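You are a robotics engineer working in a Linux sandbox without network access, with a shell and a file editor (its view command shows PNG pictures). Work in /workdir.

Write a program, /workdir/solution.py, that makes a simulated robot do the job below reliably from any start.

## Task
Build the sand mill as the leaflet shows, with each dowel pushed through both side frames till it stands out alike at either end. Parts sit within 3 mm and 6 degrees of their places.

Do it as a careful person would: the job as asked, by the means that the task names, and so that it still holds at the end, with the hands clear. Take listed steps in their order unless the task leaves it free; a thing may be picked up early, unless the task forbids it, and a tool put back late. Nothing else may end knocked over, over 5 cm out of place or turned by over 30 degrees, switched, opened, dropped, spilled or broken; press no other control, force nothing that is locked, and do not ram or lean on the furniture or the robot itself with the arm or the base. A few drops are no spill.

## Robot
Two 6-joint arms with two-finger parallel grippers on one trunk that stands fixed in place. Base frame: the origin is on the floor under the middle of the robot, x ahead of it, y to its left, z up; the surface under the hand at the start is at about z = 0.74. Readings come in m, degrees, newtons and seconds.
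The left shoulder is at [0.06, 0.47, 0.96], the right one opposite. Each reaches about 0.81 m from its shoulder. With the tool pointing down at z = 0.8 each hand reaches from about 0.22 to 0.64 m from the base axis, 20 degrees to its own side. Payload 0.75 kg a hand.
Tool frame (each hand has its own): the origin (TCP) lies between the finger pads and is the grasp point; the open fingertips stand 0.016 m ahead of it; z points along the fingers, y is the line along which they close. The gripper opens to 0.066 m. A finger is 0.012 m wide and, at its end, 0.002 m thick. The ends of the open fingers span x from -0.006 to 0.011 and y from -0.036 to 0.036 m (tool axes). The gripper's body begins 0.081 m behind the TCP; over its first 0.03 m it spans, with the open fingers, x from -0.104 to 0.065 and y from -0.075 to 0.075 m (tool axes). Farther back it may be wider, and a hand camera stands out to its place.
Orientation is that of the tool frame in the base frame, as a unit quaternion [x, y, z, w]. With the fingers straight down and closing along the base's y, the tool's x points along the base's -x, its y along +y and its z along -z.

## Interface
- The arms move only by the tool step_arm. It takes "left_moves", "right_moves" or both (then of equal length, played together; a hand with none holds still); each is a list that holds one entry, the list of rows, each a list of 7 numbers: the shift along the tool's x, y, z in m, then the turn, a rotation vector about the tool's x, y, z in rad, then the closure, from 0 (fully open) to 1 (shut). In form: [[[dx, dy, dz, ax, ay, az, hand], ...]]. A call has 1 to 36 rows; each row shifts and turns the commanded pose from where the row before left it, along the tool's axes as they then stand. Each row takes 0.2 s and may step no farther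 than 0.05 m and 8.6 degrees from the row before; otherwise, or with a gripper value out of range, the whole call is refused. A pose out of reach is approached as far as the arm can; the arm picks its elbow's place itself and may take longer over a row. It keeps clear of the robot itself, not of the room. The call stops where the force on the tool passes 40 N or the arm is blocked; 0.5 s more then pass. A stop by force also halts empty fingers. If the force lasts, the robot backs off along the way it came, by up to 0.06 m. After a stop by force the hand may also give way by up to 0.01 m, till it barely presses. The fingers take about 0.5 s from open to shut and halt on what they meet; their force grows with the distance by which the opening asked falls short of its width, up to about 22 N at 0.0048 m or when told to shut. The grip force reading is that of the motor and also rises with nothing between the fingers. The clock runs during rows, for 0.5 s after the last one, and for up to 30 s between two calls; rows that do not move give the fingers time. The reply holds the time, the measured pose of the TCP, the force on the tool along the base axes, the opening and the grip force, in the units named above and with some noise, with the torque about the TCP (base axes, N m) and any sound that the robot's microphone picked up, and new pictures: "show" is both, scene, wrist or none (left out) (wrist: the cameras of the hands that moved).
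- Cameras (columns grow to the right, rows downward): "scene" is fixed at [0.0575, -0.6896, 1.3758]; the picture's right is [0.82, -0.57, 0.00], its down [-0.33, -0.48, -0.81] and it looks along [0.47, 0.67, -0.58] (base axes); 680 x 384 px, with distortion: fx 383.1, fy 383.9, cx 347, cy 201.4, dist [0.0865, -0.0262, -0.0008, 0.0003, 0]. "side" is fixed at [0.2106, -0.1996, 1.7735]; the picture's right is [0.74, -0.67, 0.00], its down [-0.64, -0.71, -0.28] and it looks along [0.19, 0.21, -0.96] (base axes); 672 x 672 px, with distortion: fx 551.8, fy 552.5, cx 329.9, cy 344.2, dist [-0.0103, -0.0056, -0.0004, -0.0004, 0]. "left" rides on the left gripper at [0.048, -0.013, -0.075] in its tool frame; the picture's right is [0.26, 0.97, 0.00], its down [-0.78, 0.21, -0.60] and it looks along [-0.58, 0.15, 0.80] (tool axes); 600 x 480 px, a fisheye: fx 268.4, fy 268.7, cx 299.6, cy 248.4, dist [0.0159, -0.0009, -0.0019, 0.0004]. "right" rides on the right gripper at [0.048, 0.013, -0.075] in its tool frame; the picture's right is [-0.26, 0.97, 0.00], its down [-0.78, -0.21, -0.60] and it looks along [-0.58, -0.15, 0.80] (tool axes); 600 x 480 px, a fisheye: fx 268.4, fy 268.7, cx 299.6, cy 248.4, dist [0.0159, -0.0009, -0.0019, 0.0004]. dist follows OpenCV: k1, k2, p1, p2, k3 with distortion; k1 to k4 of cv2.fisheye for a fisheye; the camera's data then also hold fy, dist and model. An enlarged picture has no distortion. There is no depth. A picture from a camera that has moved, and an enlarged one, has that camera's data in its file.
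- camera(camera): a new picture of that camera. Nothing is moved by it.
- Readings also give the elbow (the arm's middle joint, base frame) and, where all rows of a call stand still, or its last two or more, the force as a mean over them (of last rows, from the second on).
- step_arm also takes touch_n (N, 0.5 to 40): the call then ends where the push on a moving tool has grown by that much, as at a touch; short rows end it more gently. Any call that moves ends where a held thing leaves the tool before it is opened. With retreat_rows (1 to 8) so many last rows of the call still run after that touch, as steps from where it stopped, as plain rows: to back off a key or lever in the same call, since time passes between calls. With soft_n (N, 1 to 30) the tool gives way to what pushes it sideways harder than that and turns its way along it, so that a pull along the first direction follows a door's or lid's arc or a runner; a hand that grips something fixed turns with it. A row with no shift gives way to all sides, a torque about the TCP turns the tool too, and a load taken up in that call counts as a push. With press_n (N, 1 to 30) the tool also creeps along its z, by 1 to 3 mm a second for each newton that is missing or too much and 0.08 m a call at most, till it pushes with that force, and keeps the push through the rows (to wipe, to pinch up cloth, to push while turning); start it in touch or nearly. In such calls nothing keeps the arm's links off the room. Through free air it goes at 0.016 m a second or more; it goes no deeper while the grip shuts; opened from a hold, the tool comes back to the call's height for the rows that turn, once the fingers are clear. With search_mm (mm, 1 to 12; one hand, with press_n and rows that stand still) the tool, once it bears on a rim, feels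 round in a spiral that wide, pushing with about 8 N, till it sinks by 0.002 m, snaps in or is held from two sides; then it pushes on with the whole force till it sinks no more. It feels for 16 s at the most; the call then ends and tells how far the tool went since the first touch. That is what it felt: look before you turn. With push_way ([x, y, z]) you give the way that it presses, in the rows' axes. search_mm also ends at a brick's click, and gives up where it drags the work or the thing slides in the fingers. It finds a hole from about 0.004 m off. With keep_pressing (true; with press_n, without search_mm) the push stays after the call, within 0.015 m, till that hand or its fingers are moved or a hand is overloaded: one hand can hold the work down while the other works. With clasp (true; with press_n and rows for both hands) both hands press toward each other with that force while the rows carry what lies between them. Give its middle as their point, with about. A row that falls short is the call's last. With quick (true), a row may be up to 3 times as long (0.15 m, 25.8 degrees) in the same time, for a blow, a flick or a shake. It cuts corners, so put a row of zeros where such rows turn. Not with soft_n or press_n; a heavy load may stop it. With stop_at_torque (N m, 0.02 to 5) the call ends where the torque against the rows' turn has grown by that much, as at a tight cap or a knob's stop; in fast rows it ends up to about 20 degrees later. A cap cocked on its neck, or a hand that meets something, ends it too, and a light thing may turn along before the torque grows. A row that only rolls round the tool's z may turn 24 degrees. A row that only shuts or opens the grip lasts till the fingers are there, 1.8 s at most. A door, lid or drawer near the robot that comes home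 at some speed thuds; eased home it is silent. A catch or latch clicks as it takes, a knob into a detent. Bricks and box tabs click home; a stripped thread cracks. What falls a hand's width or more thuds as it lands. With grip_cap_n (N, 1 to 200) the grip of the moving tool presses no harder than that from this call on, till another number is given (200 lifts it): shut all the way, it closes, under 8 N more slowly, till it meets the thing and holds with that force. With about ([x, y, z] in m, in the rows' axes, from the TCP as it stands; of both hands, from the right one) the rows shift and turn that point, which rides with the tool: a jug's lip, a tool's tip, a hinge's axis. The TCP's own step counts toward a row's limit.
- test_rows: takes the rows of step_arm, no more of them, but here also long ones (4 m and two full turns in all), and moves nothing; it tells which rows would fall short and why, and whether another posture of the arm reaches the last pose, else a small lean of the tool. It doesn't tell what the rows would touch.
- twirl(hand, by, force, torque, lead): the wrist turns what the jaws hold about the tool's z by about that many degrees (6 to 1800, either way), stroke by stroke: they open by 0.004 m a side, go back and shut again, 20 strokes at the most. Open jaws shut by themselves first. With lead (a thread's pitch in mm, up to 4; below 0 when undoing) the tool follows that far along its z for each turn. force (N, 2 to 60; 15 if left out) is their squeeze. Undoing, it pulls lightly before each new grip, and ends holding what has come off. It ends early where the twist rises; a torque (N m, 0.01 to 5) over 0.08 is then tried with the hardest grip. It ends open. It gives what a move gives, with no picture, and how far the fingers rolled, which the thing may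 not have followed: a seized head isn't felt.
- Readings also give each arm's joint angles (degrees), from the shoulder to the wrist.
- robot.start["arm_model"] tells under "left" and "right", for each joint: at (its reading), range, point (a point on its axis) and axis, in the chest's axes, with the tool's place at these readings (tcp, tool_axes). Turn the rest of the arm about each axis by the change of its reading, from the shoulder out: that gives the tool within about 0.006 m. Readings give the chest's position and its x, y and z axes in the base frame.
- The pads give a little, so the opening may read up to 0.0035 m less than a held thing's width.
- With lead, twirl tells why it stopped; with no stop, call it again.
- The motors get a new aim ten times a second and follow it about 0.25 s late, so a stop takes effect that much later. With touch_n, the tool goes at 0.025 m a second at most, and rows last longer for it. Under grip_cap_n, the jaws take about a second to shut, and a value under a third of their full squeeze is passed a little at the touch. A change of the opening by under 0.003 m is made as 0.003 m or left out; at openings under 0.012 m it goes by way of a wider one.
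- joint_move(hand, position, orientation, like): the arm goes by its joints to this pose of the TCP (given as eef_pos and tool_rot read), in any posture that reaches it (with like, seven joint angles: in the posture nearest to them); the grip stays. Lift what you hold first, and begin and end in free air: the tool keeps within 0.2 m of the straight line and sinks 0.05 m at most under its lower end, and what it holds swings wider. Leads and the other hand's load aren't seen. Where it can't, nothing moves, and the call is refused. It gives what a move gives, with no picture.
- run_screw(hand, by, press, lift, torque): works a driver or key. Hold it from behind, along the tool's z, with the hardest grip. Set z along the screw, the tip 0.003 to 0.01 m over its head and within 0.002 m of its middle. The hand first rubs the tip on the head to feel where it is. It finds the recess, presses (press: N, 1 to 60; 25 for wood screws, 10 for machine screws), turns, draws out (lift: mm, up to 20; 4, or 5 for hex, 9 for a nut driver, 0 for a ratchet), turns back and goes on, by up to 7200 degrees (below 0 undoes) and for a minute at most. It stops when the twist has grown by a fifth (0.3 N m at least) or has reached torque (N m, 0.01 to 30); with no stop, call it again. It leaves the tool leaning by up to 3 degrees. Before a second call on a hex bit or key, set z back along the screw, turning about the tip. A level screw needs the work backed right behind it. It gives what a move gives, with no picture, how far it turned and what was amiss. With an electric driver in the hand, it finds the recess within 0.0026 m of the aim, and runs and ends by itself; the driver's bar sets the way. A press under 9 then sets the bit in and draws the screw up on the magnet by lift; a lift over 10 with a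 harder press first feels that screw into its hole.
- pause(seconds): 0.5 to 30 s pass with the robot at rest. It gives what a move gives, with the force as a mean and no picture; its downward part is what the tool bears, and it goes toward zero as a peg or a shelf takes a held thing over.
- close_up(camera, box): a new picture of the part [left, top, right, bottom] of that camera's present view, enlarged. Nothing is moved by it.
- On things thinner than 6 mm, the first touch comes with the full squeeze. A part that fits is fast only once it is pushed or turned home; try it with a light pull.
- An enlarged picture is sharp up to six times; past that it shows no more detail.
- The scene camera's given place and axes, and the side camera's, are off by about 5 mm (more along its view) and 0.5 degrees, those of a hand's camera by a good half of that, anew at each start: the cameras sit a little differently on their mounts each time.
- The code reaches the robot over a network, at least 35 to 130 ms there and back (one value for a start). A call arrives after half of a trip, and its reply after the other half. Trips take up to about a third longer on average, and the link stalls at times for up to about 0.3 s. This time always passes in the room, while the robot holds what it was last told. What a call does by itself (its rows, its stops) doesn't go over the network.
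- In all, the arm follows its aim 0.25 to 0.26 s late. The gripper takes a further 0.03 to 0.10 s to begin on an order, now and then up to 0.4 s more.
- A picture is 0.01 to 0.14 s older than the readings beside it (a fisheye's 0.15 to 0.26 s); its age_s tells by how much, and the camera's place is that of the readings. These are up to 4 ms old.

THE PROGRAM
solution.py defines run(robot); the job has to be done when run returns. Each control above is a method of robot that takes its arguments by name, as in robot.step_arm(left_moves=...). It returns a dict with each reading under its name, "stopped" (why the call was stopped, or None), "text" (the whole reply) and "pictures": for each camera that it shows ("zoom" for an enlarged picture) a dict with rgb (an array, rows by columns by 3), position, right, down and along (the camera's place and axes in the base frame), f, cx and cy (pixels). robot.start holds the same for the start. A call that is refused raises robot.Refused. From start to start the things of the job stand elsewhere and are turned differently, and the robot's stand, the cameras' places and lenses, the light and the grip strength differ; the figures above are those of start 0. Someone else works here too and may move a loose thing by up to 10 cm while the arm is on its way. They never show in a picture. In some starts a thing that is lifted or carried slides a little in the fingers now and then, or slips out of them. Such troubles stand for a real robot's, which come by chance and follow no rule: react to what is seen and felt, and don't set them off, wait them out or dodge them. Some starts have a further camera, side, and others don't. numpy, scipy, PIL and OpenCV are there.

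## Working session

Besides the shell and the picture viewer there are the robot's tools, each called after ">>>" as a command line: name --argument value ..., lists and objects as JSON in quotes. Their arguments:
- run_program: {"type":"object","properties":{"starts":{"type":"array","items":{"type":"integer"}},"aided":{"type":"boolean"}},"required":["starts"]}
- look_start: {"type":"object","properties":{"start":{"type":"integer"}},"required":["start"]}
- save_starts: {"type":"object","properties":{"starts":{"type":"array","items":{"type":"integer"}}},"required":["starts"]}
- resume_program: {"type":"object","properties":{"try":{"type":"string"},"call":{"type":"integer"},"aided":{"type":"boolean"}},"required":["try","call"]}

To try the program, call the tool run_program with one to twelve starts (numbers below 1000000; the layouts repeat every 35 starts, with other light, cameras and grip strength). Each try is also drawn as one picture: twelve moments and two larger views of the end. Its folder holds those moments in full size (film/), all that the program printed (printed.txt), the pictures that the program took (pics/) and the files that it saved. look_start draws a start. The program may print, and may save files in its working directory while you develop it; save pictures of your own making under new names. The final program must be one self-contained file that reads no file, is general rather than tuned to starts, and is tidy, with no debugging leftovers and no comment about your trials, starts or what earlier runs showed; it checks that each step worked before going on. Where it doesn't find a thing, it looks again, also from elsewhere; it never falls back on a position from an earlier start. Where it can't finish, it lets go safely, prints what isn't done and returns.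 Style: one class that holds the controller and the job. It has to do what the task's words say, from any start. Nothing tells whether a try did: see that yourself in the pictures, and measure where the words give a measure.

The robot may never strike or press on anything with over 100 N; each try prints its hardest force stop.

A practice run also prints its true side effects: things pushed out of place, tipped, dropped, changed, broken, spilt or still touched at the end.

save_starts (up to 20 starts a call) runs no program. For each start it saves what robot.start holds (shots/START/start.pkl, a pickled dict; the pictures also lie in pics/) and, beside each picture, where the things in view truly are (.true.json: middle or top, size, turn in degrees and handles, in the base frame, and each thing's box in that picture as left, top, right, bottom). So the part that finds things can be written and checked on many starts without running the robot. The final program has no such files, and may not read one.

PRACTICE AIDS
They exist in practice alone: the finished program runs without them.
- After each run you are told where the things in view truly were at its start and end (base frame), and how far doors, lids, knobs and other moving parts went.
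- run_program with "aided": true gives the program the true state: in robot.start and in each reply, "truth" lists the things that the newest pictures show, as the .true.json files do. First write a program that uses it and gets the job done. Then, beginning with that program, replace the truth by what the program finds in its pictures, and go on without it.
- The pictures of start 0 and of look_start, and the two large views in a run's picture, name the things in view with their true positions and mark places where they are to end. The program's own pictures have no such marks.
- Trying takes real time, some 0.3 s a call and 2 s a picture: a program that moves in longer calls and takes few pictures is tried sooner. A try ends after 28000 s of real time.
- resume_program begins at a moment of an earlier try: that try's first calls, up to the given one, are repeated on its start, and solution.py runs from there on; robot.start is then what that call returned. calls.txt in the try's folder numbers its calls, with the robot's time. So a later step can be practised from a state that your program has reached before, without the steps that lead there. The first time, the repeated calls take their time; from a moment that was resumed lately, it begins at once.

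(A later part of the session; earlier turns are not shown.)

```bash
cd /workdir && cat src/b_shapes.py; ls runs/073_start1018; ls runs/073_start1018/pics | tail -40
```

```text
# ---------------------------------------------------------------- shapes of the parts
# Drawn in millimetres. A shape has samples of its edges (place, direction, and for each of the
# two faces that meet there its normal, width and material), cones for outlines that depend on
# the view, and convex solids for hiding and for clearance.

TABLE, TEAL, WOOD, BROWN, BLUE, YELLOW, RED, ORANGE, GREEN, WHITE, BEECH, END_GRAIN = range(12)
UPRIGHT = about(0, 90)


def edge_rows(points, along, face_a, face_b):
    columns = [points, along]
    for normal, width, material in (face_a, face_b):
        columns += [normal, [width], [material]]
    return np.hstack([np.broadcast_to(c, (len(points), np.shape(c)[-1])) for c in columns])


def straight_edge(a, b, face_a, face_b, gap=3.0):
    a, b = np.array(a, float), np.array(b, float)
    count = max(1, round(np.linalg.norm(b - a) / gap))
    share = (np.arange(count)[:, None] + 1) / (count + 1)
    return edge_rows(a + share * (b - a), unit(b - a), face_a, face_b)


def round_edge(centre, radius, face_a, face_b, count=24):
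    """A circle about z; each face's normal is given as (outward, upward)."""
    angle = (np.arange(count) + 0.5) * 2 * np.pi / count
    out = np.c_[np.cos(angle), np.sin(angle), 0 * angle]
    faces = [(unit(out * n[0] + Z * n[1]), w, m) for n, w, m in (face_a, face_b)]
    return edge_rows(centre + radius * out, np.cross(Z, out), *faces)


def cut_edges(path, levels, depth, face, side, width=10, gap=3.0):
    """Edges of a flat part along a path that has the material on its left; levels: (z, facing)."""
    rows = []
    for a, b in zip(path, path[1:]):
        out = unit(np.array([b[1] - a[1], a[0] - b[0], 0.0]))
        for z, facing in levels:
            rows.append(straight_edge((*a, z), (*b, z), (Z * facing, width, face), (out, depth, side), gap))
    return rows


def outline(x0, x1, y0, y1, radius=0):
    if not radius:
        return [(x0, y0), (x1, y0), (x1, y1), (x0, y1), (x0, y0)]
    corners = [(x1 - radius, y0 + radius), (x1 - radius, y1 - radius),
               (x0 + radius, y1 - radius), (x0 + radius, y0 + radius)]
    path = [(x + radius * np.cos(a), y + radius * np.sin(a))
            for k, (x, y) in enumerate(corners) for a in (90 * k + np.arange(-90, 1, 30)) * DEG]
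    return path + path[:1]


def window(x0, x1, y0, y1):
    return outline(x0, x1, y0, y1)[::-1]


def block(x0, x1, y0, y1, z0, z1):
    return np.array([(x, y, z) for x in (x0, x1) for y in (y0, y1) for z in (z0, z1)], float)


def turned(*profile, sides=12):
    return np.array([(r * np.cos(a), r * np.sin(a), z)
                     for r, z in profile for a in np.arange(sides) * 2 * np.pi / sides])


def solid(corners):
    """A convex body in metres, as its corners, its planes and a ball around it."""
    planes = np.unique(ConvexHull(corners).equations.round(7), axis=0)
    middle = (corners.min(0) + corners.max(0)) / 2
    return {"corners": corners, "planes": planes, "middle": middle,
            "radius": np.linalg.norm(corners - middle, axis=1).max()}


def shape(rows, solids, cones=(), stand=np.eye(4), bulk=None, rounded=False):
    """Bulk is what others have to keep clear of: one box or cylinder around each of these bodies."""
    edges = np.vstack(rows) if rows else np.zeros((0, 16))
    for first in (0, 3, 6, 11):
        edges[:, first:first + 3] = edges[:, first:first + 3] @ stand[:3, :3].T
    edges[:, [0, 1, 2, 9, 14]] *= MM
    middles, sizes, points = [], [], []
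    for corners in bulk or solids:
        middle, half = (corners.max(0) + corners.min(0)) / 2, np.ptp(corners, axis=0) / 2
        grid = np.stack(np.meshgrid(*[np.linspace(-1, 1, 2 + int(h / 11)) for h in half]), -1).reshape(-1, 3)
        grid = grid[np.abs(grid).max(1) == 1]
        if rounded:
            grid[:, :2] = unit(grid[:, :2]) * np.abs(grid[:, :2]).max(1, keepdims=True)
        middles.append(middle)
        sizes.append([*half, half[0] * rounded])
        points.append(middle + grid * half)
    return {"edges": edges, "cones": cones, "turned": rounded, "stand": stand,
            "solids": [solid(apply(stand, s) * MM) for s in solids],
            "boxes": stand @ pose(np.array(middles) * MM), "sizes": np.array(sizes) * MM,
            "points": apply(stand, np.vstack(points) * MM)}


def base_shape():
    rim = outline(-102, 102, -56, 56, 10)
    rows = cut_edges(rim, [(0, 1)], 18, TEAL, BROWN, gap=5) + cut_edges(rim, [(-18, -1)], 18, WOOD, BROWN, gap=10)
    rows += cut_edges(window(-54.6, 54.6, -19.6, 19.6), [(0, 1)], 12, TEAL, BROWN, gap=4)
    for x in (-74, 74):
        for y in (-25, 25):
            rows += cut_edges(window(x - 12.15, x + 12.15, y - 3.15, y + 3.15), [(0, 1)], 6, TEAL, BROWN)
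    walls = [(-100, 100, 19.6, 55), (-100, 100, -55, -19.6), (54.6, 101, -50, 50), (-101, -54.6, -50, 50)]
    return shape(rows, [block(*w, -18, 0) for w in walls] + [block(-55, 55, -20, 20, -18, -12)])


def tray_shape():
    rim = outline(-54, 54, -19, 19)
    rows = cut_edges(rim, [(26.5, 1)], 26, WHITE, WHITE, width=2.5) + cut_edges(rim, [(1, -1)], 26, WHITE, WHITE, gap=6)
    rows += cut_edges(window(-51.4, 51.4, -16.4, 16.4), [(26.5, 1)], 24, WHITE, WHITE, width=2.5, gap=5)
    rows += [straight_edge((x, y, 0), (x, y, 27), (X * np.sign(x), 30, WHITE), (Y * np.sign(y), 30, WHITE))
             for x, y in rim[:4]]
    walls = [(-54, 54, 16.5, 19), (-54, 54, -19, -16.5), (51.5, 54, -19, 19), (-54, -51.5, -19, 19)]
    return shape(rows, [block(*w, 0, 27) for w in walls] + [block(-54, 54, -19, 19, 0, 2.5)])


def frame_shape():
    paths = [[(-86, 161), (-86, 140), (-90, 140), (-90, 0), (-86, 0), (-86, -6)],
             [(-62, -6), (-62, 0), (62, 0), (62, -6)],
             [(86, -6), (86, 0), (90, 0), (90, 140), (86, 140), (86, 161)],
             [(62, 161), (62, 140), (58, 140), (58, 66), (-2, 66), (-2, 106), (-58, 106),
              (-58, 140), (-62, 140), (-62, 161)],
             window(-58, 58, 16, 36), window(-58, -14, 48, 76)]
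    rows = [r for path in paths for r in cut_edges(path, [(3, 1), (-3, -1)], 6, WOOD, BROWN, gap=4)]
    solids = [block(-58, 58, 0, 16, -3, 3), block(-58, 58, 36, 48, -3, 3), block(-14, 58, 48, 66, -3, 3),
              block(-14, -2, 66, 76, -3, 3), block(-58, -2, 76, 106, -3, 3)]
    for x, height in HOLES.values():
        rows += [round_edge((x, height, 3 * s), 5.15, ((0, s), 6, WOOD), ((-1, 0), 6, BROWN), 16) for s in (1, -1)]
    for x in (-74, 74):
        solids += [block(x - 16, x + 16, 0, 140, -3, 3),
                   np.vstack([block(x - 12, x + 12, -6, 161, -3, 3), block(x - 9, x + 9, -11, 167, -1, 1)])]
        for end, up in ((167.2, 1), (-11.5, -1)):
            rows += [straight_edge((x - 9, end, s), (x + 9, end, s), (unit(Z * 3 * s + Y * up), 6, WOOD),
                                   (Y * up, 2, WOOD)) for s in (1, -1)]
    return shape(rows, solids, stand=UPRIGHT)


def deck_shape():
    pad = outline(54, 94, -36, 36, 5)
    half = [(54, -27)] + pad[12:16] + pad[:12] + [(54, 27), (-54, 27)]
    rows = []
    for s in (1, -1):
        path = [(s * x, s * y) for x, y in half]
        rows += cut_edges(path, [(6, 1)], 6, BLUE, BROWN, gap=4) + cut_edges(path, [(0, -1)], 6, WOOD, BROWN, gap=8)
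        for y in (-25, 25):
            rows += cut_edges(window(74 * s - 12.2, 74 * s + 12.2, y - 3.2, y + 3.2), [(6, 1)], 6, BLUE, BROWN, 7)
    rows.append(round_edge((-14, 0, 6), 17.2, ((0, 1), 9, BLUE), ((-1, 0), 6, BROWN), 32))
    pieces = [(-55, 55, 17, 27), (-55, 55, -27, -17), (-55, -29, -17, 17), (1, 55, -17, 17), (55, 93, -35, 35), (-93, -55, -35, 35)]
    return shape(rows, [block(*piece, 0, 6) for piece in pieces])


def turned_shape(profile, rims, material, solids, stand=np.eye(4), rows=(), bulk=None):
    """A part turned about z. The profile (radius, height) runs up its outside and down its inside."""
    materials = np.broadcast_to(material, len(profile) - 1)
    faces = [((z1 - z0, r0 - r1), np.hypot(r1 - r0, z1 - z0) + 8 * (r0 != r1 and z0 != z1), m)
             for (r0, z0), (r1, z1), m in zip(profile, profile[1:], materials)]
    rows = list(rows) + [round_edge((0, 0, profile[k][1]), profile[k][0], faces[k - 1], faces[k],
                                    max(20, int(1.6 * profile[k][0]))) for k in rims]
    cones = [(*a, *b, m) for a, b, m in zip(profile, profile[1:], materials) if b[1] > a[1] + 2]
    return shape(rows, solids, cones, stand, bulk, rounded=True)


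def dowel_shape():
    profile = [(0, -48), (3.4, -48), (5, -45.4), (5, 45.4), (3.4, 48), (0, 48)]
    materials = [END_GRAIN, END_GRAIN, BEECH, END_GRAIN, END_GRAIN]
    return turned_shape(profile, (1, 2, 3, 4), materials, [turned(*profile[1:5], sides=8)], UPRIGHT)


def hopper_shape():
    profile = [(0, 0), (16, 0), (17, 2), (17, 12), (20, 12), (27, 28), (27, 44), (24, 44), (24, 28)]
    return turned_shape(profile, (1, 6, 7), ORANGE, [turned(*profile[1:4]), turned(*profile[4:7], sides=16)])


def sieve_shape():
    profile = [(0, 0), (22.1, 0), (23.7, 2.5), (23.7, 7), (27, 7), (27, 21), (24, 21), (24, 9)]
    return turned_shape(profile, (1, 4, 5, 6), GREEN, [turned(*profile[1:4]), turned(*profile[4:6], sides=16)])


def wheel_shape(colour):
    """Eight paddles on a hub. The clear discs beside them hardly show in a picture."""
    rows, hub = [], turned((10, -20), (10, 20), sides=8)
    solids = [hub]
    for k in range(8):
        out, across = spin(2, 45 * k * DEG)[:, :2].T
        for s in (1, -1):
            flank, tip = (across * s, 15, colour), (out, 2, colour)
            inner, outer = 13 * out + 1.1 * s * across, 27.7 * out + 1.1 * s * across
            rows.append(straight_edge(outer - 17 * Z, outer + 17 * Z, flank, tip, 4))
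            rows += [straight_edge(inner + 17 * e * Z, outer + 17 * e * Z, flank, (e * Z, 2, colour), 4) for e in (1, -1)]
        solids.append(block(0, 27.7, -1.1, 1.1, -17, 17) @ spin(2, 45 * k * DEG).T)
    profile = [(5.5, -18), (7, -20), (10, -20), (10, 20), (7, 20), (5.5, 18)]
    wheel = turned_shape(profile, (1, 2, 3, 4), colour, solids, UPRIGHT, rows, [hub, turned((28, -19), (28, 19))])
    return dict(wheel, pane=np.array([17, 2, 28]) * MM)


def board_shape(length, width, thick, radius, height):
    rim = outline(-length / 2, length / 2, -width / 2, width / 2, radius)
    rows = cut_edges(rim, [(thick, 1), (0, -1)], thick, WOOD, BROWN, gap=6)
    return shape(rows, [block(1 - length / 2, length / 2 - 1, 1 - width / 2, width / 2 - 1, 0, thick)],
                 bulk=[block(-length / 2, length / 2, -width / 2, width / 2, 0, height)])


def rest_shape():
    """The dowels' rest: a board between two notched rails."""
    rails = [(-90, 90, 25, 31), (-90, 90, -31, -25)]
    return shape([], [block(-88, 88, -25, 25, 0, 4)] + [block(*rail, 0, 9) for rail in rails],
                 bulk=[block(-88, 88, -25, 25, 0, 4)] + [block(*rail, 0, 16) for rail in rails])


def leaflet_shape():
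    rows = cut_edges(outline(0, 350, -206.5, 206.5), [(0, 1)], 1, WHITE, WHITE, width=20, gap=12)
    return shape(rows, [block(0, 350, -206, 206, -30, 0)], stand=about(1, -43))


WHEELS = ("yellow", "red")
HOLES = {"low axle": (24, 54), "high axle": (-26, 94), "low pin": (74, 151.8), "high pin": (-74, 151.8)}
SHAPES = {"base": base_shape(), "tray": tray_shape(), "frame": frame_shape(), "deck": deck_shape(),
          "dowel": dowel_shape(), "hopper": hopper_shape(), "sieve": sieve_shape(),
          "yellow": wheel_shape(YELLOW), "red": wheel_shape(RED), "rack": board_shape(196, 96, 18, 8, 18),
          "cradle": board_shape(160, 60, 4, 5, 10), "rest": rest_shape(), "leaflet": leaflet_shape(),
          "prop": shape([], [block(-60, 60, -25, 25, 0, 11)])}
calls.txt
film
film.png
log.txt
matches.pkl
pics
pics.pkl
printed.txt
servo.pkl
solution.py
state_131_seat.pkl
state_182_seat.pkl
state_21_survey.pkl
state_235_axle.pkl
state_243_recover.pkl
state_40_place_base.pkl
state_467_axle.pkl
state_510_axle.pkl
state_517_recover.pkl
state_643_axle.pkl
state_659_seat.pkl
state_728_recover.pkl
state_728_survey.pkl
state_80_seat.pkl
740_right.json
740_right.png
742_right.json
742_right.png
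745_right.json
745_right.png
747_right.json
747_right.png
749_left.json
749_left.png
751_left.json
751_left.png
753_left.json
753_left.png
755_left.json
755_left.png
757_right.json
757_right.png
759_right.json
759_right.png
761_right.json
761_right.png
763_right.json
763_right.png
765_left.json
765_left.png
767_left.json
767_left.png
770_left.json
770_left.png
772_left.json
772_left.png
774_right.json
774_right.png
776_right.json
776_right.png
778_right.json
778_right.png
780_right.json
780_right.png
```

```bash
cd /workdir && cat src/i_job.py | head -330
```

```text
    # ------------------------------------------------------------ the job

    def across_frames(self, x, z):
        """The pose midway between the frames at a place of their outline, its y leading through both."""
        a, b = (apply(self.place(name), np.array([x, 0, z]) * MM) for name in self.frames)
        base = self.place("base")[:3, :3]
        y = unit(a - b) * np.sign((a - b) @ base[:, 1])
        ahead = unit(np.cross(y, base[:, 2]))
        return pose((a + b) / 2, np.column_stack([ahead, y, np.cross(ahead, y)]))

    def turn_costs(self, hand, goal, away):
        """The turns that leave the held part as it is, and how hard it is to set it in each."""
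        name = self.held(hand)
        turns, short = symmetries(self.kind[name], 5), shift(y=-SHORT * (name in self.dowels))
        tools = self.bring(hand, goal @ turns @ short)
        cost = self.efforts(hand, tools, self.opening[hand] + 1, self.scatter(hand, tools), self.obstacles(but=[name]), away)
        if np.isinf(cost.min()):
            self.hold[hand] = None
            raise Setback(f"the {name} lies badly in the fingers")
        order = np.argsort(cost)[:np.isfinite(cost).sum()]
        return turns[order], cost[order]

    def offset(self, name, goal, way):
        """How far the part's leading end is beside its line into the goal, and how far it has to go."""
        points = SHAPES[self.kind[name]]["points"]
        ahead = points @ goal[:3, :3].T @ way
        points = points[ahead > ahead.max() - 13 * MM]
        rest = apply(goal, points) - apply(self.place(name), points)
        return norm(rest - np.outer(rest @ way, way)).max() / MM, (rest @ way).max() / MM

    def bring(self, hand, goal):
        """The pose of the tool at which the held part is at the goal."""
        return goal @ inv(self.local[self.held(hand)])

    def jostled(self, mm=0.7, lean=0.3):
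        """Allows for the mill having given way to a touch: it slides, and its frames lean in their slots."""
        self.loosen("base", spread((mm, mm, 0.05), (0.03, 0.03, 0.4 * mm)))
        together, coupled = np.zeros(len(self.cover)), self.parent["deck"] == "base"
        for name in self.kind:
            if self.parent[name] == "base" and name != "tray":
                slide = adjoint(inv(self.local[name])) @ np.r_[-Y * self.local[name][2, 3] * DEG, 0, 0, 0]
                together[self.block[name]] = own = (LEANING if name in self.frames else slide) * lean
                self.loosen(name, spread(0.1, 0.05) * (name not in self.frames) + np.outer(own, own) * (0.02 if coupled else 0.5))
        self.cover += np.outer(together, together)

    def line_up(self, hand, goal, way, distance, mates, mouth=None):
        """Brings the held part in line with the goal, that many millimetres before it, as both cameras see it."""
        name = self.held(hand)
        for _ in range(4):
            self.line(hand, self.bring(hand, pose(-distance * MM * way) @ goal()), 0.3)
            self.loosen(name, self.slip(name, 0.5, 1))
            before = self.offset(name, goal(), way)[0]
            mate, *_, part = zip(*(self.look(eye, *mates, name, at=mouth) for eye in (OTHER[hand], hand)))
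            if not any(part):
                raise Setback(f"the {name} has slipped", name)
            if False in mate and not any(mate):
                raise Setback(f"the {mates[0]} isn't where it was", mates[0])
            say('   lined up',before,self.offset(name, goal(), way))
            if self.offset(name, goal(), way)[0] < 1.5:
                return

    def advance(self, hand, goal, depth, way=-Z):
        """Moves the held part that way to the goal; False if it is stopped. Around the mouth, which lies so many
        millimetres before the goal, it goes in small steps, and it enters only in line."""
        name, stalls, waits = self.held(hand), 0, 0
        aside, left = self.offset(name, goal(), way)
        least = left
        while left > 1.2 and stalls < 3:
            wait = depth - 1 < left < depth + 6 and aside > 1.0 and waits < 6
            step = max(0, left - 14, min(left - 3, depth + 3) if left > depth - 4 else 0)
            to_go = max(left, depth + 2) if wait else step - 2 * stalls
            self.line(hand, self.bring(hand, pose(-to_go * MM * way) @ goal()), 0.12, to_go > depth - 2 and not stalls)
            aside, left = self.offset(name, goal(), way)
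            waits, stalls, least = waits + wait, 0 if wait or least - left > 1 else stalls + 1, min(least, left)
            say('   advance %.1f -> %.1f aside %.1f'%(to_go,left,aside),self.reply[hand+'_ft_force'])
        return left < 3

    def mill(self):
        """The parts that a dowel is measured against."""
        return ["base", *(name for name in (*self.frames, "deck") if name in self.fitted)]

    def aligned(self, name, goal):
        """The goal for a round part, turned about its axis as the part is."""
        return goal @ nearest(symmetries(self.kind[name], 1), inv(goal) @ self.place(name))

    def to_go(self, dowel):
        """How many millimetres a dowel that has entered its hole is short of its place."""
        return -(inv(self.fitted[dowel]()) @ self.place(dowel))[1, 3] / MM

    def thread(self, dowel):
        """Takes in that a dowel's axis leads through the holes that it has passed."""
        for y in (-25, 25):
            hole = (inv(self.place(dowel)) @ self.fitted[dowel]() @ shift(y=y))[:3, 3]
            if abs(hole[1]) < 45 * MM:
                self.assume((adjoint(pose(-hole)) @ self.rates(dowel, "base"))[[0, 2]], hole[::2], 0.3 * MM)

    def track(self, hand):
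        """Measures the held dowel and the mill, either of which may have given way."""
        name = self.held(hand)
        self.jostled(0.7, 1.2)
        self.loosen(name, self.slip(name, 0.5, 2))
        for eye in (OTHER[hand], hand):
            self.look(eye, *self.mill(), name)

    def leading(self, hand, goal):
        """The tool's pose in the goal's axes at which the held dowel lies there."""
        return inv(goal) @ self.bring(hand, self.aligned(self.held(hand), goal))

    def twist(self, hand, goal, lead, step):
        """Turns the held dowel to and fro about its axis while the hand goes on by so many millimetres.
        Pushed without turning, a dowel wedges itself in its hole."""
        share, boxes = np.linspace(0, 1, 13)[1:], self.obstacles(hand, [*self.frames, *WHEELS])
        along = (inv(goal) @ self.place(hand) @ inv(lead))[1, 3] / MM + step * (0.3 + 0.7 * share)
        for swing in SWINGS:
            tools = goal @ shift(y=along) @ about(1, swing * np.sin(2 * np.pi * share)) @ lead
            q = self.joints(hand, tools)
            if np.isfinite(strain(q)).all() and np.abs(np.diff(q, axis=0)).max() < 10 * DEG:
                gaps = self.gaps(hand, q, boxes, self.opening[hand])
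                if gaps.min() > min(4 * MM, gaps[-1] - 2 * MM):
                    break
        say('   twist',swing,'%.1f'%step)
        self.play(hand, tools, np.sign(step) * goal[:3, 1])

    def course(self, goal, slope):
        """The line along which a dowel is led to its goal: a little high, since the frames lift easily, and downhill
        by so many degrees, since a frame that leans with the push then clamps it less."""
        hole, turn = apply(goal, -25 * MM * Y), exp(np.r_[0, 0, 0, slope * DEG * np.cross(Z, goal[:3, 1])])
        return pose(hole + (0.3 + 0.35 * abs(slope)) * MM * Z) @ turn @ pose(-hole) @ goal

    def enter(self, hand, goal, slope=0):
        """Brings the held dowel's tip into the hole of the nearer frame."""
        name, way = self.held(hand), goal()[:3, 1]

        def course():
            return self.course(goal(), slope)

        for _ in range(5):
            self.adrift.add(hand)
            self.surplus.clear()
            self.line_up(hand, course, way, 81, self.mill(), apply(goal(), -0.028 * Y))
            self.advance(hand, lambda: course() @ shift(y=-75.5), 0.5, way)
            self.twist(hand, course(), self.leading(hand, course()), self.offset(name, course(), way)[1] - 71)
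            self.track(hand)
            aside, left = self.offset(name, goal(), way)
            say('   ENTERED',aside,left,np.round([self.lean(f) for f in self.frames],1),mmdeg(self.place('base'))[[0,1,5]])
            if aside < 2.5 and left < 73.5:
                self.fitted[name] = goal
                return
        raise Setback(f"the {name} doesn't find its hole")

    def centre(self, hand, goal, slope):
        """Holds a wheel on its dowel's course, its hub close behind the nearer frame: leaning with the push, that
        frame would clamp the dowel."""
        wheel, way = self.held(hand), goal()[:3, 1]
        self.loosen(wheel, self.slip(wheel, 0.2, 1))
        self.look(hand, *self.mill(), wheel)
        along = (self.place("base") - goal())[:3, 3] @ way - HUB_REACH * MM
        place = pose(along * way + 0.2 * MM * Z) @ self.aligned(wheel, self.course(goal(), slope))
        for tolerance in np.arange(0.6, 1.2, 0.05):
            off = np.abs((place - self.place(wheel))[:3, 3] @ self.place("base")[:3, :3] * [1, 0.7, 1]).max()
            if off < tolerance * MM and self.resting[hand] is not None:
                break
            self.line(hand, self.bring(hand, place), 0.12, wheel not in self.fitted, True)
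        post = inv(self.place("base")) @ pose((place - self.place(wheel))[:3, 3]) @ self.place(hand)
        say('   centred',round(tolerance,2),mmdeg(inv(self.place("base"))@self.place(wheel)@inv(place)@pose(place[:3,3],self.place("base")[:3,:3]))[3:],(self.place(wheel)-place)[:3,3]@self.place("base")[:3,:3]/MM)
        return post

    def depth(self, dowel, frame):
        """How many millimetres a dowel's tip has come into the nearer (0) or the farther (1) frame."""
        goal = self.fitted[dowel]()
        middles = sorted((inv(goal) @ self.place(name) @ shift(z=(inv(self.place(name)) @ goal)[2, 3] / MM))[1, 3] for name in self.frames)
        return 51 - self.to_go(dowel) - middles[frame] / MM

    def feed(self, hand, left, enough, slope=0):
        """Twists the held dowel on, or back, for as many millimetres as are left; False if it doesn't get there.
        Where it lags, it backs off before it can drag the mill along, and the hands aim anew."""
        name, other, origin = self.held(hand), OTHER[hand], self.place("base")
        goal, wheel = self.fitted[name], self.held(other)
        lead, least, stalls, lags = self.leading(hand, goal()), abs(left()), 0, 0
        while stalls < 15 and norm((self.place("base") - origin)[:3, 3]) < 45 * MM:
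            if lags == 3:
                self.surplus.clear()
                self.twist(hand, self.course(goal(), slope), lead, -3 * np.sign(left()))
                self.surplus.clear()
                if wheel:
                    del self.firm[other]
                self.adrift.update({*HANDS} - {*self.firm})
                self.track(hand)
                lead, lags = self.leading(hand, goal()), 0
            if wheel and other not in self.firm:
                self.stand_firm(other, self.centre(other, goal, slope))
            before, step = left(), np.sign(left()) * min(1.15 * abs(left()), 3 if lags else 4.5)
            self.twist(hand, self.course(goal(), slope), lead, step)
            self.track(hand)
            fed(self,hand,stalls,lags,left())
            if wheel and (inv(self.place(name)) @ self.place(wheel))[1, 3] < 63 * MM:
                self.fitted[wheel] = goal
            if abs(left()) < enough + 0.3 * min(stalls, 3):
                return True
            lags = lags + 1 if (before - left()) * step < 0.45 * step ** 2 else 0
            stalls, least = (0, abs(left())) if abs(left()) < least - 1.5 else (stalls + 1, least)
        return False

    def pull_out(self, hand):
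        """Twists the held dowel back out of the nearer frame."""
        name = self.held(hand)
        self.surplus.clear()
        self.feed(hand, lambda: -6 - self.depth(name, 0), 2.5, SLOPE_OUT)
        if self.depth(name, 0) < 0:
            del self.fitted[name]
            self.fitted.pop(self.held(OTHER[hand]), None)

    def seat(self, name, target, depth, mates, parent, force=4):
        """Sets a part straight down into its place, which it enters by that many millimetres."""
        away = (depth + 20) * MM * Z
        self.empty_hands(but=name)
        hand = self.fetch(name, self.worth(name, target()[None], away))
        turn = self.turn_costs(hand, target(), away)[0][0]
        tools = self.bring(hand, shift(z=[0, depth + 20]) @ target() @ turn)
        self.clear_for(hand, tools, None)
        self.go(hand, self.joints(hand, tools[1]))
        self.check_hold(hand)
        self.watch(OTHER[hand], apply(target(), SHAPES[self.kind[name]]["points"].mean(0) / 2), [name, *mates],
                   hand_shapes(hand, tools[0], self.opening[hand] + SLACK))
        if self.look(OTHER[hand], *mates, name, close=True)[0] is False:
            raise Setback(f"the {mates[0]} isn't where it was", mates[0])
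        for _ in range(3):
            self.line_up(hand, lambda: target() @ turn, -Z, depth + 6, mates)
            if self.advance(hand, lambda: target() @ turn, depth):
                self.press(hand, -force * Z)
            self.jostled()
            self.loosen(name, self.slip(name, 2, 1.5))
            for eye in (hand, OTHER[hand]):
                self.look(eye, *mates, name)
            if self.offset(name, target() @ turn, -Z)[1] < 3:
                break
            self.line(hand, shift(z=8) @ self.place(hand), 0.15, False)
        else:
            self.hold[hand] = None
            raise Setback(f"the {name} didn't go in")
        self.let_go(hand, parent, steady=target() @ turn if name in self.frames else None)
        self.fitted[name] = target
        self.jostled(0.7, 1.5)
        self.look(OTHER[hand], *mates, name, close=True)
        self.check_seat(name)
        if name in self.frames:
            lean = exp(-self.lean(name) * LEANING)
            self.add(name, "base", inv(self.place("base")) @ target() @ lean, spread(0.15, 0.08) + np.outer(LEANING, LEANING))
        self.settle()

    def check_seat(self, *names):
        """Makes sure that these parts sit in their places; one that doesn't seem to is measured again from close by."""
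        def amiss():
            off = inv(self.fitted[name]()) @ self.place(name)
            return norm(off[:3, 3]) > 2.8 * MM or off[2, 2] < np.cos(5 * DEG)

        self.examine(*names)
        for name in names:
            if amiss():
                self.loosen(name, self.jolt(name))
                self.inspect(name)
            if amiss():
                del self.fitted[name]
                raise Setback(f"the {name} doesn't sit in its place")

    def first_hold(self, name, target, away, hands):
        value = self.worth(name, target @ shift(y=[-SHORT, SHORT] if name in self.dowels else [0]), away, hands)
        return {hand: np.where(np.arange(len(value[hand])) == 0, value[hand], np.inf) for hand in HANDS}

    def take_up(self, dowel, wheel, target):
        """Gets a dowel ready beside the mill, and then a wheel into the other hand."""
        holder, pusher, along = self.holder, OTHER[self.holder], 0.1 * target()[:3, 1]
        self.empty_hands(but=dowel)
        if self.parent[dowel] not in HANDS:
            self.review()
        self.clear_site()
        if not self.at_hand(wheel, holder):
            self.put_aside(wheel, holder)
        self.fetch(dowel, self.first_hold(dowel, target(), along, [pusher]))
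        roll = self.turn_costs(pusher, target(), along)[0][0]
        self.go(pusher, self.joints(pusher, self.bring(pusher, target() @ roll @ shift(y=-110))))
        self.check_hold(pusher)
        self.fetch(wheel, self.first_hold(wheel, target(), 0.06 * Z, [holder]))
        if not self.held(pusher):
            raise Setback(f"the {wheel} wheel is hard to get at")

    def pair(self, target):
        """The turns for the held wheel and the held dowel at which the two hands have the most room."""
        holder, pusher = self.holder, OTHER[self.holder]
        rolls, roll_costs = self.turn_costs(pusher, target, 0.1 * target[:3, 1])
        pushing = self.joints(pusher, self.bring(pusher, target @ rolls @ shift(y=-20)))
        roll_costs = roll_costs + 0.3 * np.abs(pushing - self.q[pusher]).max(1)
        best = (np.inf,)
        for turn, cost in zip(*self.turn_costs(holder, target, 0.06 * Z)):
            shapes = [s for tool in self.bring(holder, shift(z=[0, 40]) @ target @ turn) for s in hand_shapes(holder, tool, 52)]
            total = cost + roll_costs + 3 * np.maximum(1 - self.gaps(pusher, pushing, boxes_of(shapes), 11) / 0.04, 0) ** 2
            if total.min() < best[0]:
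                best = (total.min(), turn, rolls[total.argmin()])
        return best[1:]

    def axle(self, dowel, hole, wheel):
        """Holds a wheel between the frames and pushes a dowel through all three."""
        def target():
            return self.across_frames(*HOLES[hole])

        holder, pusher = self.holder, OTHER[self.holder]
        if (self.held(holder), self.hold.get(holder), self.held(pusher), self.hold.get(pusher)) != (wheel, 0, dowel, 0):
            self.take_up(dowel, wheel, target)
        turn, roll = self.pair(target())
        way = (target() @ roll)[:3, 1]

        def goal():
            return target() @ roll

        def waiting():
            return pose(-MM * way) @ target() @ turn

        self.go(pusher, self.joints(pusher, self.bring(pusher, goal() @ shift(y=-110))))
        self.check_hold(pusher)
        self.go(holder, self.joints(holder, self.bring(holder, self.across_frames(0, 165) @ turn)))
        self.check_hold(holder)
        self.go(pusher, self.joints(pusher, self.bring(pusher, goal() @ shift(y=-110))), False)
        self.look(holder, *self.mill())
        if abs(self.worst_lean()) > 2:
            raise Setback("the frames lean")
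        self.line_up(holder, waiting, -Z, 62, self.mill())
        self.advance(holder, lambda: shift(z=26) @ waiting(), 14)
        self.line(pusher, self.bring(pusher, goal() @ shift(y=-88)), 0.3)
        self.loosen(wheel, self.slip(wheel, 1, 2))
```

View /workdir/runs/073_start1018/film.png

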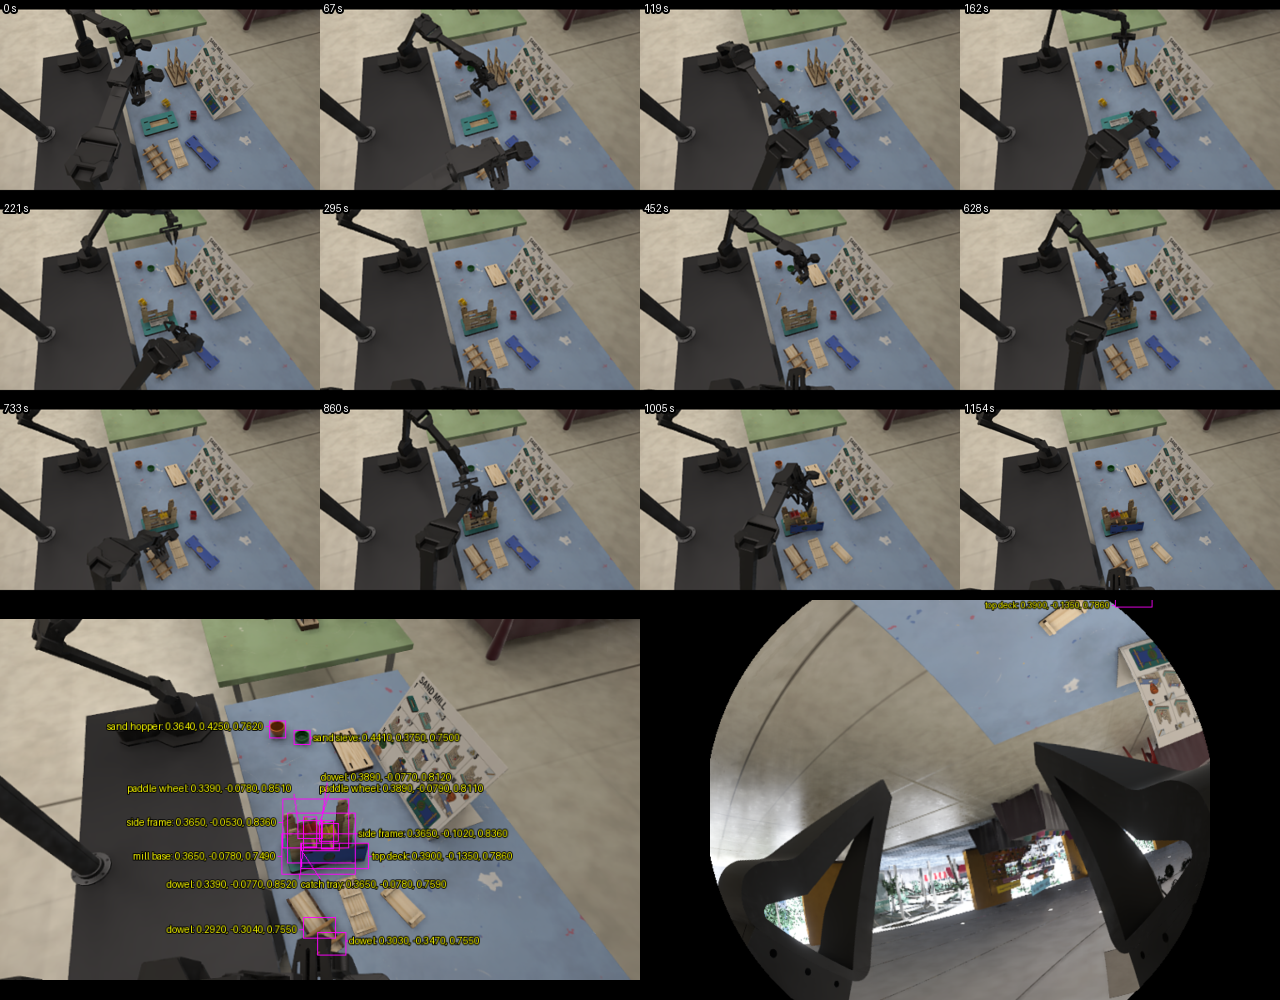

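```bash
cd /workdir && for r in 039 040 041 042 054 058 067 069 073; do for d in runs/${r}_start*; do if [ -f $d/log.txt ]; then grep -a "SETBACK" $d/log.txt | grep -a -i -E "left the|slipped|fell|lost|missed" | sed "s|^|${d#runs/}: |" | cut -c1-230; fi; done; done
```

```text
039_start36: [106 224s] SETBACK ('the arm stopped in row 7 (left hand): the held thing left the tool; the commanded pose is now the measured one',) ['assemble', 'g', 'g', 'place_base', 'g', 'move', 'g', 'go', 'travel', 'follow', '
039_start36: [709 1118s] SETBACK ('the right arm fell short',) ['g', 'g', 'recover', 'g', 'review', 'g', 'find', 'g', 'watch', 'travel', 'follow']
039_start37: [78 154s] SETBACK ('the arm stopped in row 8 (left hand): the held thing left the tool; the commanded pose is now the measured one',) ['assemble', 'g', 'g', 'seat', 'g', 'go', 'travel', 'follow', 'send', 'send']
039_start37: [142 276s] SETBACK ('the right arm fell short',) ['assemble', 'g', 'g', 'seat', 'g', 'fetch', 'g', 'pick', 'g', 'grip', 'trim', 'trim', 'line', 'follow']
039_start37: [174 334s] SETBACK ('the tray has slipped', 'tray') ['assemble', 'g', 'g', 'seat', 'g', 'check_hold']
039_start37: [910 1623s] SETBACK ('the right arm fell short',) ['g', 'g', 'recover', 'find_lost', 'g', 'find', 'g', 'watch', 'travel', 'follow']
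039_start37: [1006 1841s] SETBACK ('the right arm fell short',) ['g', 'g', 'recover', 'g', 'review', 'g', 'find', 'g', 'g', 'survey', 'g', 'watch', 'travel', 'follow']
039_start37: [1038 1904s] SETBACK ('the right arm fell short',) ['assemble', 'g', 'g', 'survey', 'g', 'watch', 'travel', 'follow']
039_start39: [560 829s] SETBACK ('the right arm fell short',) ['assemble', 'g', 'g', 'axle', 'g', 'fetch', 'g', 'hand_over', 'g', 'go', 'travel', 'follow']
039_start39: [627 955s] SETBACK ('the fingers missed the red', 'red') ['assemble', 'g', 'g', 'axle', 'g', 'fetch', 'g', 'pick', 'g', 'grip']
039_start39: [713 1114s] SETBACK ('the fingers missed the red', 'red') ['assemble', 'g', 'g', 'axle', 'g', 'fetch', 'g', 'pick', 'g', 'grip']
039_start39: [830 1340s] SETBACK ('the fingers missed the red', 'red') ['assemble', 'g', 'g', 'axle', 'g', 'fetch', 'g', 'pick', 'g', 'grip']
039_start39: [842 1370s] SETBACK ('the arm stopped in row 11 (left hand): the held thing left the tool; the commanded pose is now the measured one',) ['g', 'g', 'recover', 'g', 'empty_hands', 'g', 'put_aside', 'g', 'move', 'g', 'f
039_start40: [702 975s] SETBACK ('the arm stopped in row 6 (right hand): the held thing left the tool; the commanded pose is now the measured one',) ['assemble', 'g', 'g', 'axle', 'g', 'push_home', 'feed', 'play', 'send', 'send']
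039_start41: [80 157s] SETBACK ('the arm stopped in row 8 (left hand): the held thing left the tool; the commanded pose is now the measured one',) ['assemble', 'g', 'g', 'place_base', 'g', 'move', 'g', 'fetch', 'g', 'pick', 'line'
039_start41: [488 749s] SETBACK ('the arm stopped in row 13 (right hand): the held thing left the tool; the commanded pose is now the measured one',) ['g', 'g', 'recover', 'g', 'empty_hands', 'g', 'put_aside', 'g', 'move', 'g', 'g
039_start42: [207 382s] SETBACK ('the left arm fell short',) ['assemble', 'g', 'g', 'axle', 'g', 'fetch', 'g', 'hand_over', 'g', 'go', 'travel', 'follow', 'follow']
039_start42: [278 516s] SETBACK ('the left arm fell short',) ['assemble', 'g', 'g', 'axle', 'g', 'go', 'travel', 'follow']
039_start44: [426 724s] SETBACK ('the arm stopped in row 9 (right hand): the held thing left the tool; the commanded pose is now the measured one',) ['assemble', 'g', 'g', 'axle', 'g', 'go', 'travel', 'follow', 'send', 'send']
039_start45: [315 537s] SETBACK ('the left arm fell short',) ['assemble', 'g', 'g', 'seat', 'clear_for', 'g', 'step_aside', 'g', 'go', 'travel', 'follow']
039_start45: [605 923s] SETBACK ('the arm stopped in row 4 (right hand): the held thing left the tool; the commanded pose is now the measured one',) ['assemble', 'g', 'g', 'axle', 'g', 'go', 'travel', 'follow', 'send', 'send']
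039_start45: [695 1090s] SETBACK ('the arm stopped in row 7 (right hand): the held thing left the tool; the commanded pose is now the measured one',) ['assemble', 'g', 'g', 'axle', 'g', 'fetch', 'g', 'pick', 'line', 'follow', 'sen
039_start45: [1315 1942s] SETBACK ('the arm stopped in row 3 (left hand): the held thing left the tool; the commanded pose is now the measured one',) ['assemble', 'g', 'g', 'pin', 'enter', 'advance', 'line', 'follow', 'send', 'sen
040_start52: [124 262s] SETBACK ('the arm stopped in row 11 (left hand): the held thing left the tool; the commanded pose is now the measured one',) ['assemble', 'g', 'g', 'seat', 'g', 'go', 'travel', 'follow', 'send', 'send']
041_start53: [625 865s] SETBACK ('the fingers missed the yellow', 'yellow') ['g', 'g', 'recover', 'g', 'settle', 'g', 'resume', 'catch', 'g', 'grip']
041_start55: [977 1370s] SETBACK ('the arm stopped in row 7 (right hand): the held thing left the tool; the commanded pose is now the measured one',) ['assemble', 'g', 'g', 'axle', 'g', 'go', 'travel', 'follow', 'send', 'send']
041_start57: [266 444s] SETBACK ('the arm stopped in row 31 (left hand): the held thing left the tool; the commanded pose is now the measured one',) ['assemble', 'g', 'g', 'axle', 'g', 'take_up', 'g', 'go', 'travel', 'follow', 'se
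041_start57: [359 610s] SETBACK ('the arm stopped in row 14 (right hand): the held thing left the tool; the commanded pose is now the measured one',) ['assemble', 'g', 'g', 'axle', 'g', 'go', 'travel', 'follow', 'send', 'send']
041_start58: [756 977s] SETBACK ('the dowel 3 has missed its wheel',) ['g', 'g', 'recover', 'g', 'settle', 'g', 'resume']
041_start58: [1295 1658s] SETBACK ('the dowel 3 has missed its wheel',) ['g', 'g', 'recover', 'g', 'settle', 'g', 'resume']
042_start66: [277 485s] SETBACK ('the arm stopped in row 16 (right hand): the held thing left the tool; the commanded pose is now the measured one',) ['assemble', 'g', 'g', 'axle', 'g', 'take_up', 'g', 'fetch', 'g', 'pick', 'clear
042_start66: [545 849s] SETBACK ('the arm stopped in row 7 (right hand): the held thing left the tool; the commanded pose is now the measured one',) ['assemble', 'g', 'g', 'axle', 'g', 'take_up', 'g', 'put_aside', 'g', 'move', 'g'
054_start70: [410 641s] SETBACK ('the arm stopped in row 9 (left hand): the held thing left the tool; the commanded pose is now the measured one',) ['assemble', 'g', 'g', 'axle', 'g', 'push_home', 'feed', 'twist', 'play', 'send', 
058_start87: [832 1214s] SETBACK ('the arm stopped in row 22 (right hand): the held thing left the tool; the commanded pose is now the measured one',) ['assemble', 'g', 'g', 'axle', 'g', 'take_up', 'g', 'go', 'travel', 'follow', '
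067_start92: [754 1090s] SETBACK ('the arm stopped in row 8 (right hand): the held thing left the tool; the commanded pose is now the measured one',) ['assemble', 'g', 'g', 'pin', 'g', 'fetch', 'g', 'hand_over', 'g', 'go', 'travel
067_start93: [323 535s] SETBACK ('the arm stopped in row 10 (right hand): the held thing left the tool; the commanded pose is now the measured one',) ['assemble', 'g', 'g', 'axle', 'g', 'go', 'travel', 'follow', 'send', 'send'] 
067_start95: [105 218s] SETBACK ('the arm stopped in row 10 (left hand): the held thing left the tool; the commanded pose is now the measured one',) ['assemble', 'g', 'g', 'place_base', 'g', 'clear_site', 'g', 'put_aside', 'g', 'm
067_start95: [574 937s] SETBACK ('the arm stopped in row 8 (left hand): the held thing left the tool; the commanded pose is now the measured one',) ['assemble', 'g', 'g', 'axle', 'g', 'go', 'travel', 'follow', 'send', 'send'] 
067_start96: [303 486s] SETBACK ('the arm stopped in row 9 (right hand): the held thing left the tool; the commanded pose is now the measured one',) ['assemble', 'g', 'g', 'axle', 'g', 'go', 'travel', 'follow', 'send', 'send'] 
067_start96: [747 1169s] SETBACK ('the arm stopped in row 10 (right hand): the held thing left the tool; the commanded pose is now the measured one',) ['assemble', 'g', 'g', 'seat', 'g', 'go', 'travel', 'follow', 'send', 'send'] 
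067_start96: [1402 1918s] SETBACK ('the left arm fell short',) ['assemble', 'g', 'g', 'seat', 'g', 'fetch', 'g', 'pick', 'g', 'grip', 'trim', 'trim', 'line', 'follow', 'follow'] 
067_start96: [1445 1967s] SETBACK ('the left arm fell short',) ['assemble', 'g', 'g', 'seat', 'g', 'fetch', 'g', 'pick', 'g', 'grip', 'trim', 'trim', 'line', 'follow', 'follow'] 
067_start96: [1469 2006s] SETBACK ('the left arm fell short',) ['assemble', 'g', 'g', 'seat', 'g', 'fetch', 'g', 'pick', 'g', 'grip', 'trim', 'trim', 'line', 'follow', 'follow'] 
067_start96: [1498 2051s] SETBACK ('the arm stopped in row 7 (left hand): the held thing left the tool; the commanded pose is now the measured one',) ['assemble', 'g', 'g', 'seat', 'g', 'fetch', 'g', 'pick', 'line', 'follow', 'sen
067_start96: [1550 2112s] SETBACK ('the left arm fell short',) ['assemble', 'g', 'g', 'seat', 'g', 'fetch', 'g', 'pick', 'g', 'grip', 'trim', 'trim', 'line', 'follow', 'follow'] 
067_start96: [1584 2156s] SETBACK ('the left arm fell short',) ['assemble', 'g', 'g', 'seat', 'g', 'fetch', 'g', 'pick', 'g', 'grip', 'trim', 'trim', 'line', 'follow', 'follow'] 
067_start96: [1608 2196s] SETBACK ('the left arm fell short',) ['assemble', 'g', 'g', 'seat', 'g', 'fetch', 'g', 'pick', 'g', 'grip', 'trim', 'trim', 'line', 'follow', 'follow'] 
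067_start96: [1640 2238s] SETBACK ('the left arm fell short',) ['assemble', 'g', 'g', 'seat', 'g', 'fetch', 'g', 'pick', 'g', 'grip', 'trim', 'trim', 'line', 'follow', 'follow'] 
067_start97: [257 402s] SETBACK ('the arm stopped in row 6 (left hand): the held thing left the tool; the commanded pose is now the measured one',) ['assemble', 'g', 'g', 'axle', 'g', 'take_up', 'g', 'go', 'travel', 'follow', 'sen
067_start97: [856 1190s] SETBACK ('the arm stopped in row 9 (right hand): the held thing left the tool; the commanded pose is now the measured one',) ['assemble', 'g', 'g', 'pin', 'g', 'fetch', 'g', 'hand_over', 'g', 'go', 'travel
069_start100: [604 935s] SETBACK ('the deck has slipped', 'deck') ['assemble', 'g', 'g', 'seat', 'g', 'fetch', 'g', 'pick', 'g', 'check_hold'] 
069_start104: [451 777s] SETBACK ('the arm stopped in row 11 (right hand): the held thing left the tool; the commanded pose is now the measured one',) ['assemble', 'g', 'g', 'axle', 'g', 'take_up', 'g', 'go', 'travel', 'follow', '
069_start105: [64 134s] SETBACK ('the arm stopped in row 6 (left hand): the held thing left the tool; the commanded pose is now the measured one',) ['assemble', 'g', 'g', 'place_base', 'g', 'move', 'g', 'go', 'travel', 'follow', '
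069_start105: [639 965s] SETBACK ('the arm stopped in row 10 (left hand): the held thing left the tool; the commanded pose is now the measured one',) ['assemble', 'g', 'g', 'pin', 'g', 'fetch', 'g', 'hand_over', 'g', 'go', 'travel
069_start107: [631 966s] SETBACK ('the arm stopped in row 10 (right hand): the held thing left the tool; the commanded pose is now the measured one',) ['assemble', 'g', 'g', 'axle', 'g', 'push_home', 'feed', 'twist', 'play', 'send
073_start1017: [146 265s] SETBACK ('the arm stopped in row 16 (left hand): the held thing left the tool; the commanded pose is now the measured one',) ['assemble', 'g', 'g', 'seat', 'g', 'go', 'travel', 'follow', 'send', 'send'] 
073_start1018: [235 374s] SETBACK ('the arm stopped in row 12 (right hand): the held thing left the tool; the commanded pose is now the measured one',) ['assemble', 'g', 'g', 'axle', 'g', 'go', 'g', 'step_aside', 'g', 'go', 'trave
073_start1018: [659 991s] SETBACK ('the arm stopped in row 13 (right hand): the held thing left the tool; the commanded pose is now the measured one',) ['assemble', 'g', 'g', 'seat', 'g', 'go', 'travel', 'follow', 'send', 'send'] 
073_start1019: [305 546s] SETBACK ('the arm stopped in row 10 (left hand): the held thing left the tool; the commanded pose is now the measured one',) ['assemble', 'g', 'g', 'axle', 'g', 'take_up', 'g', 'go', 'travel', 'follow', '
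```

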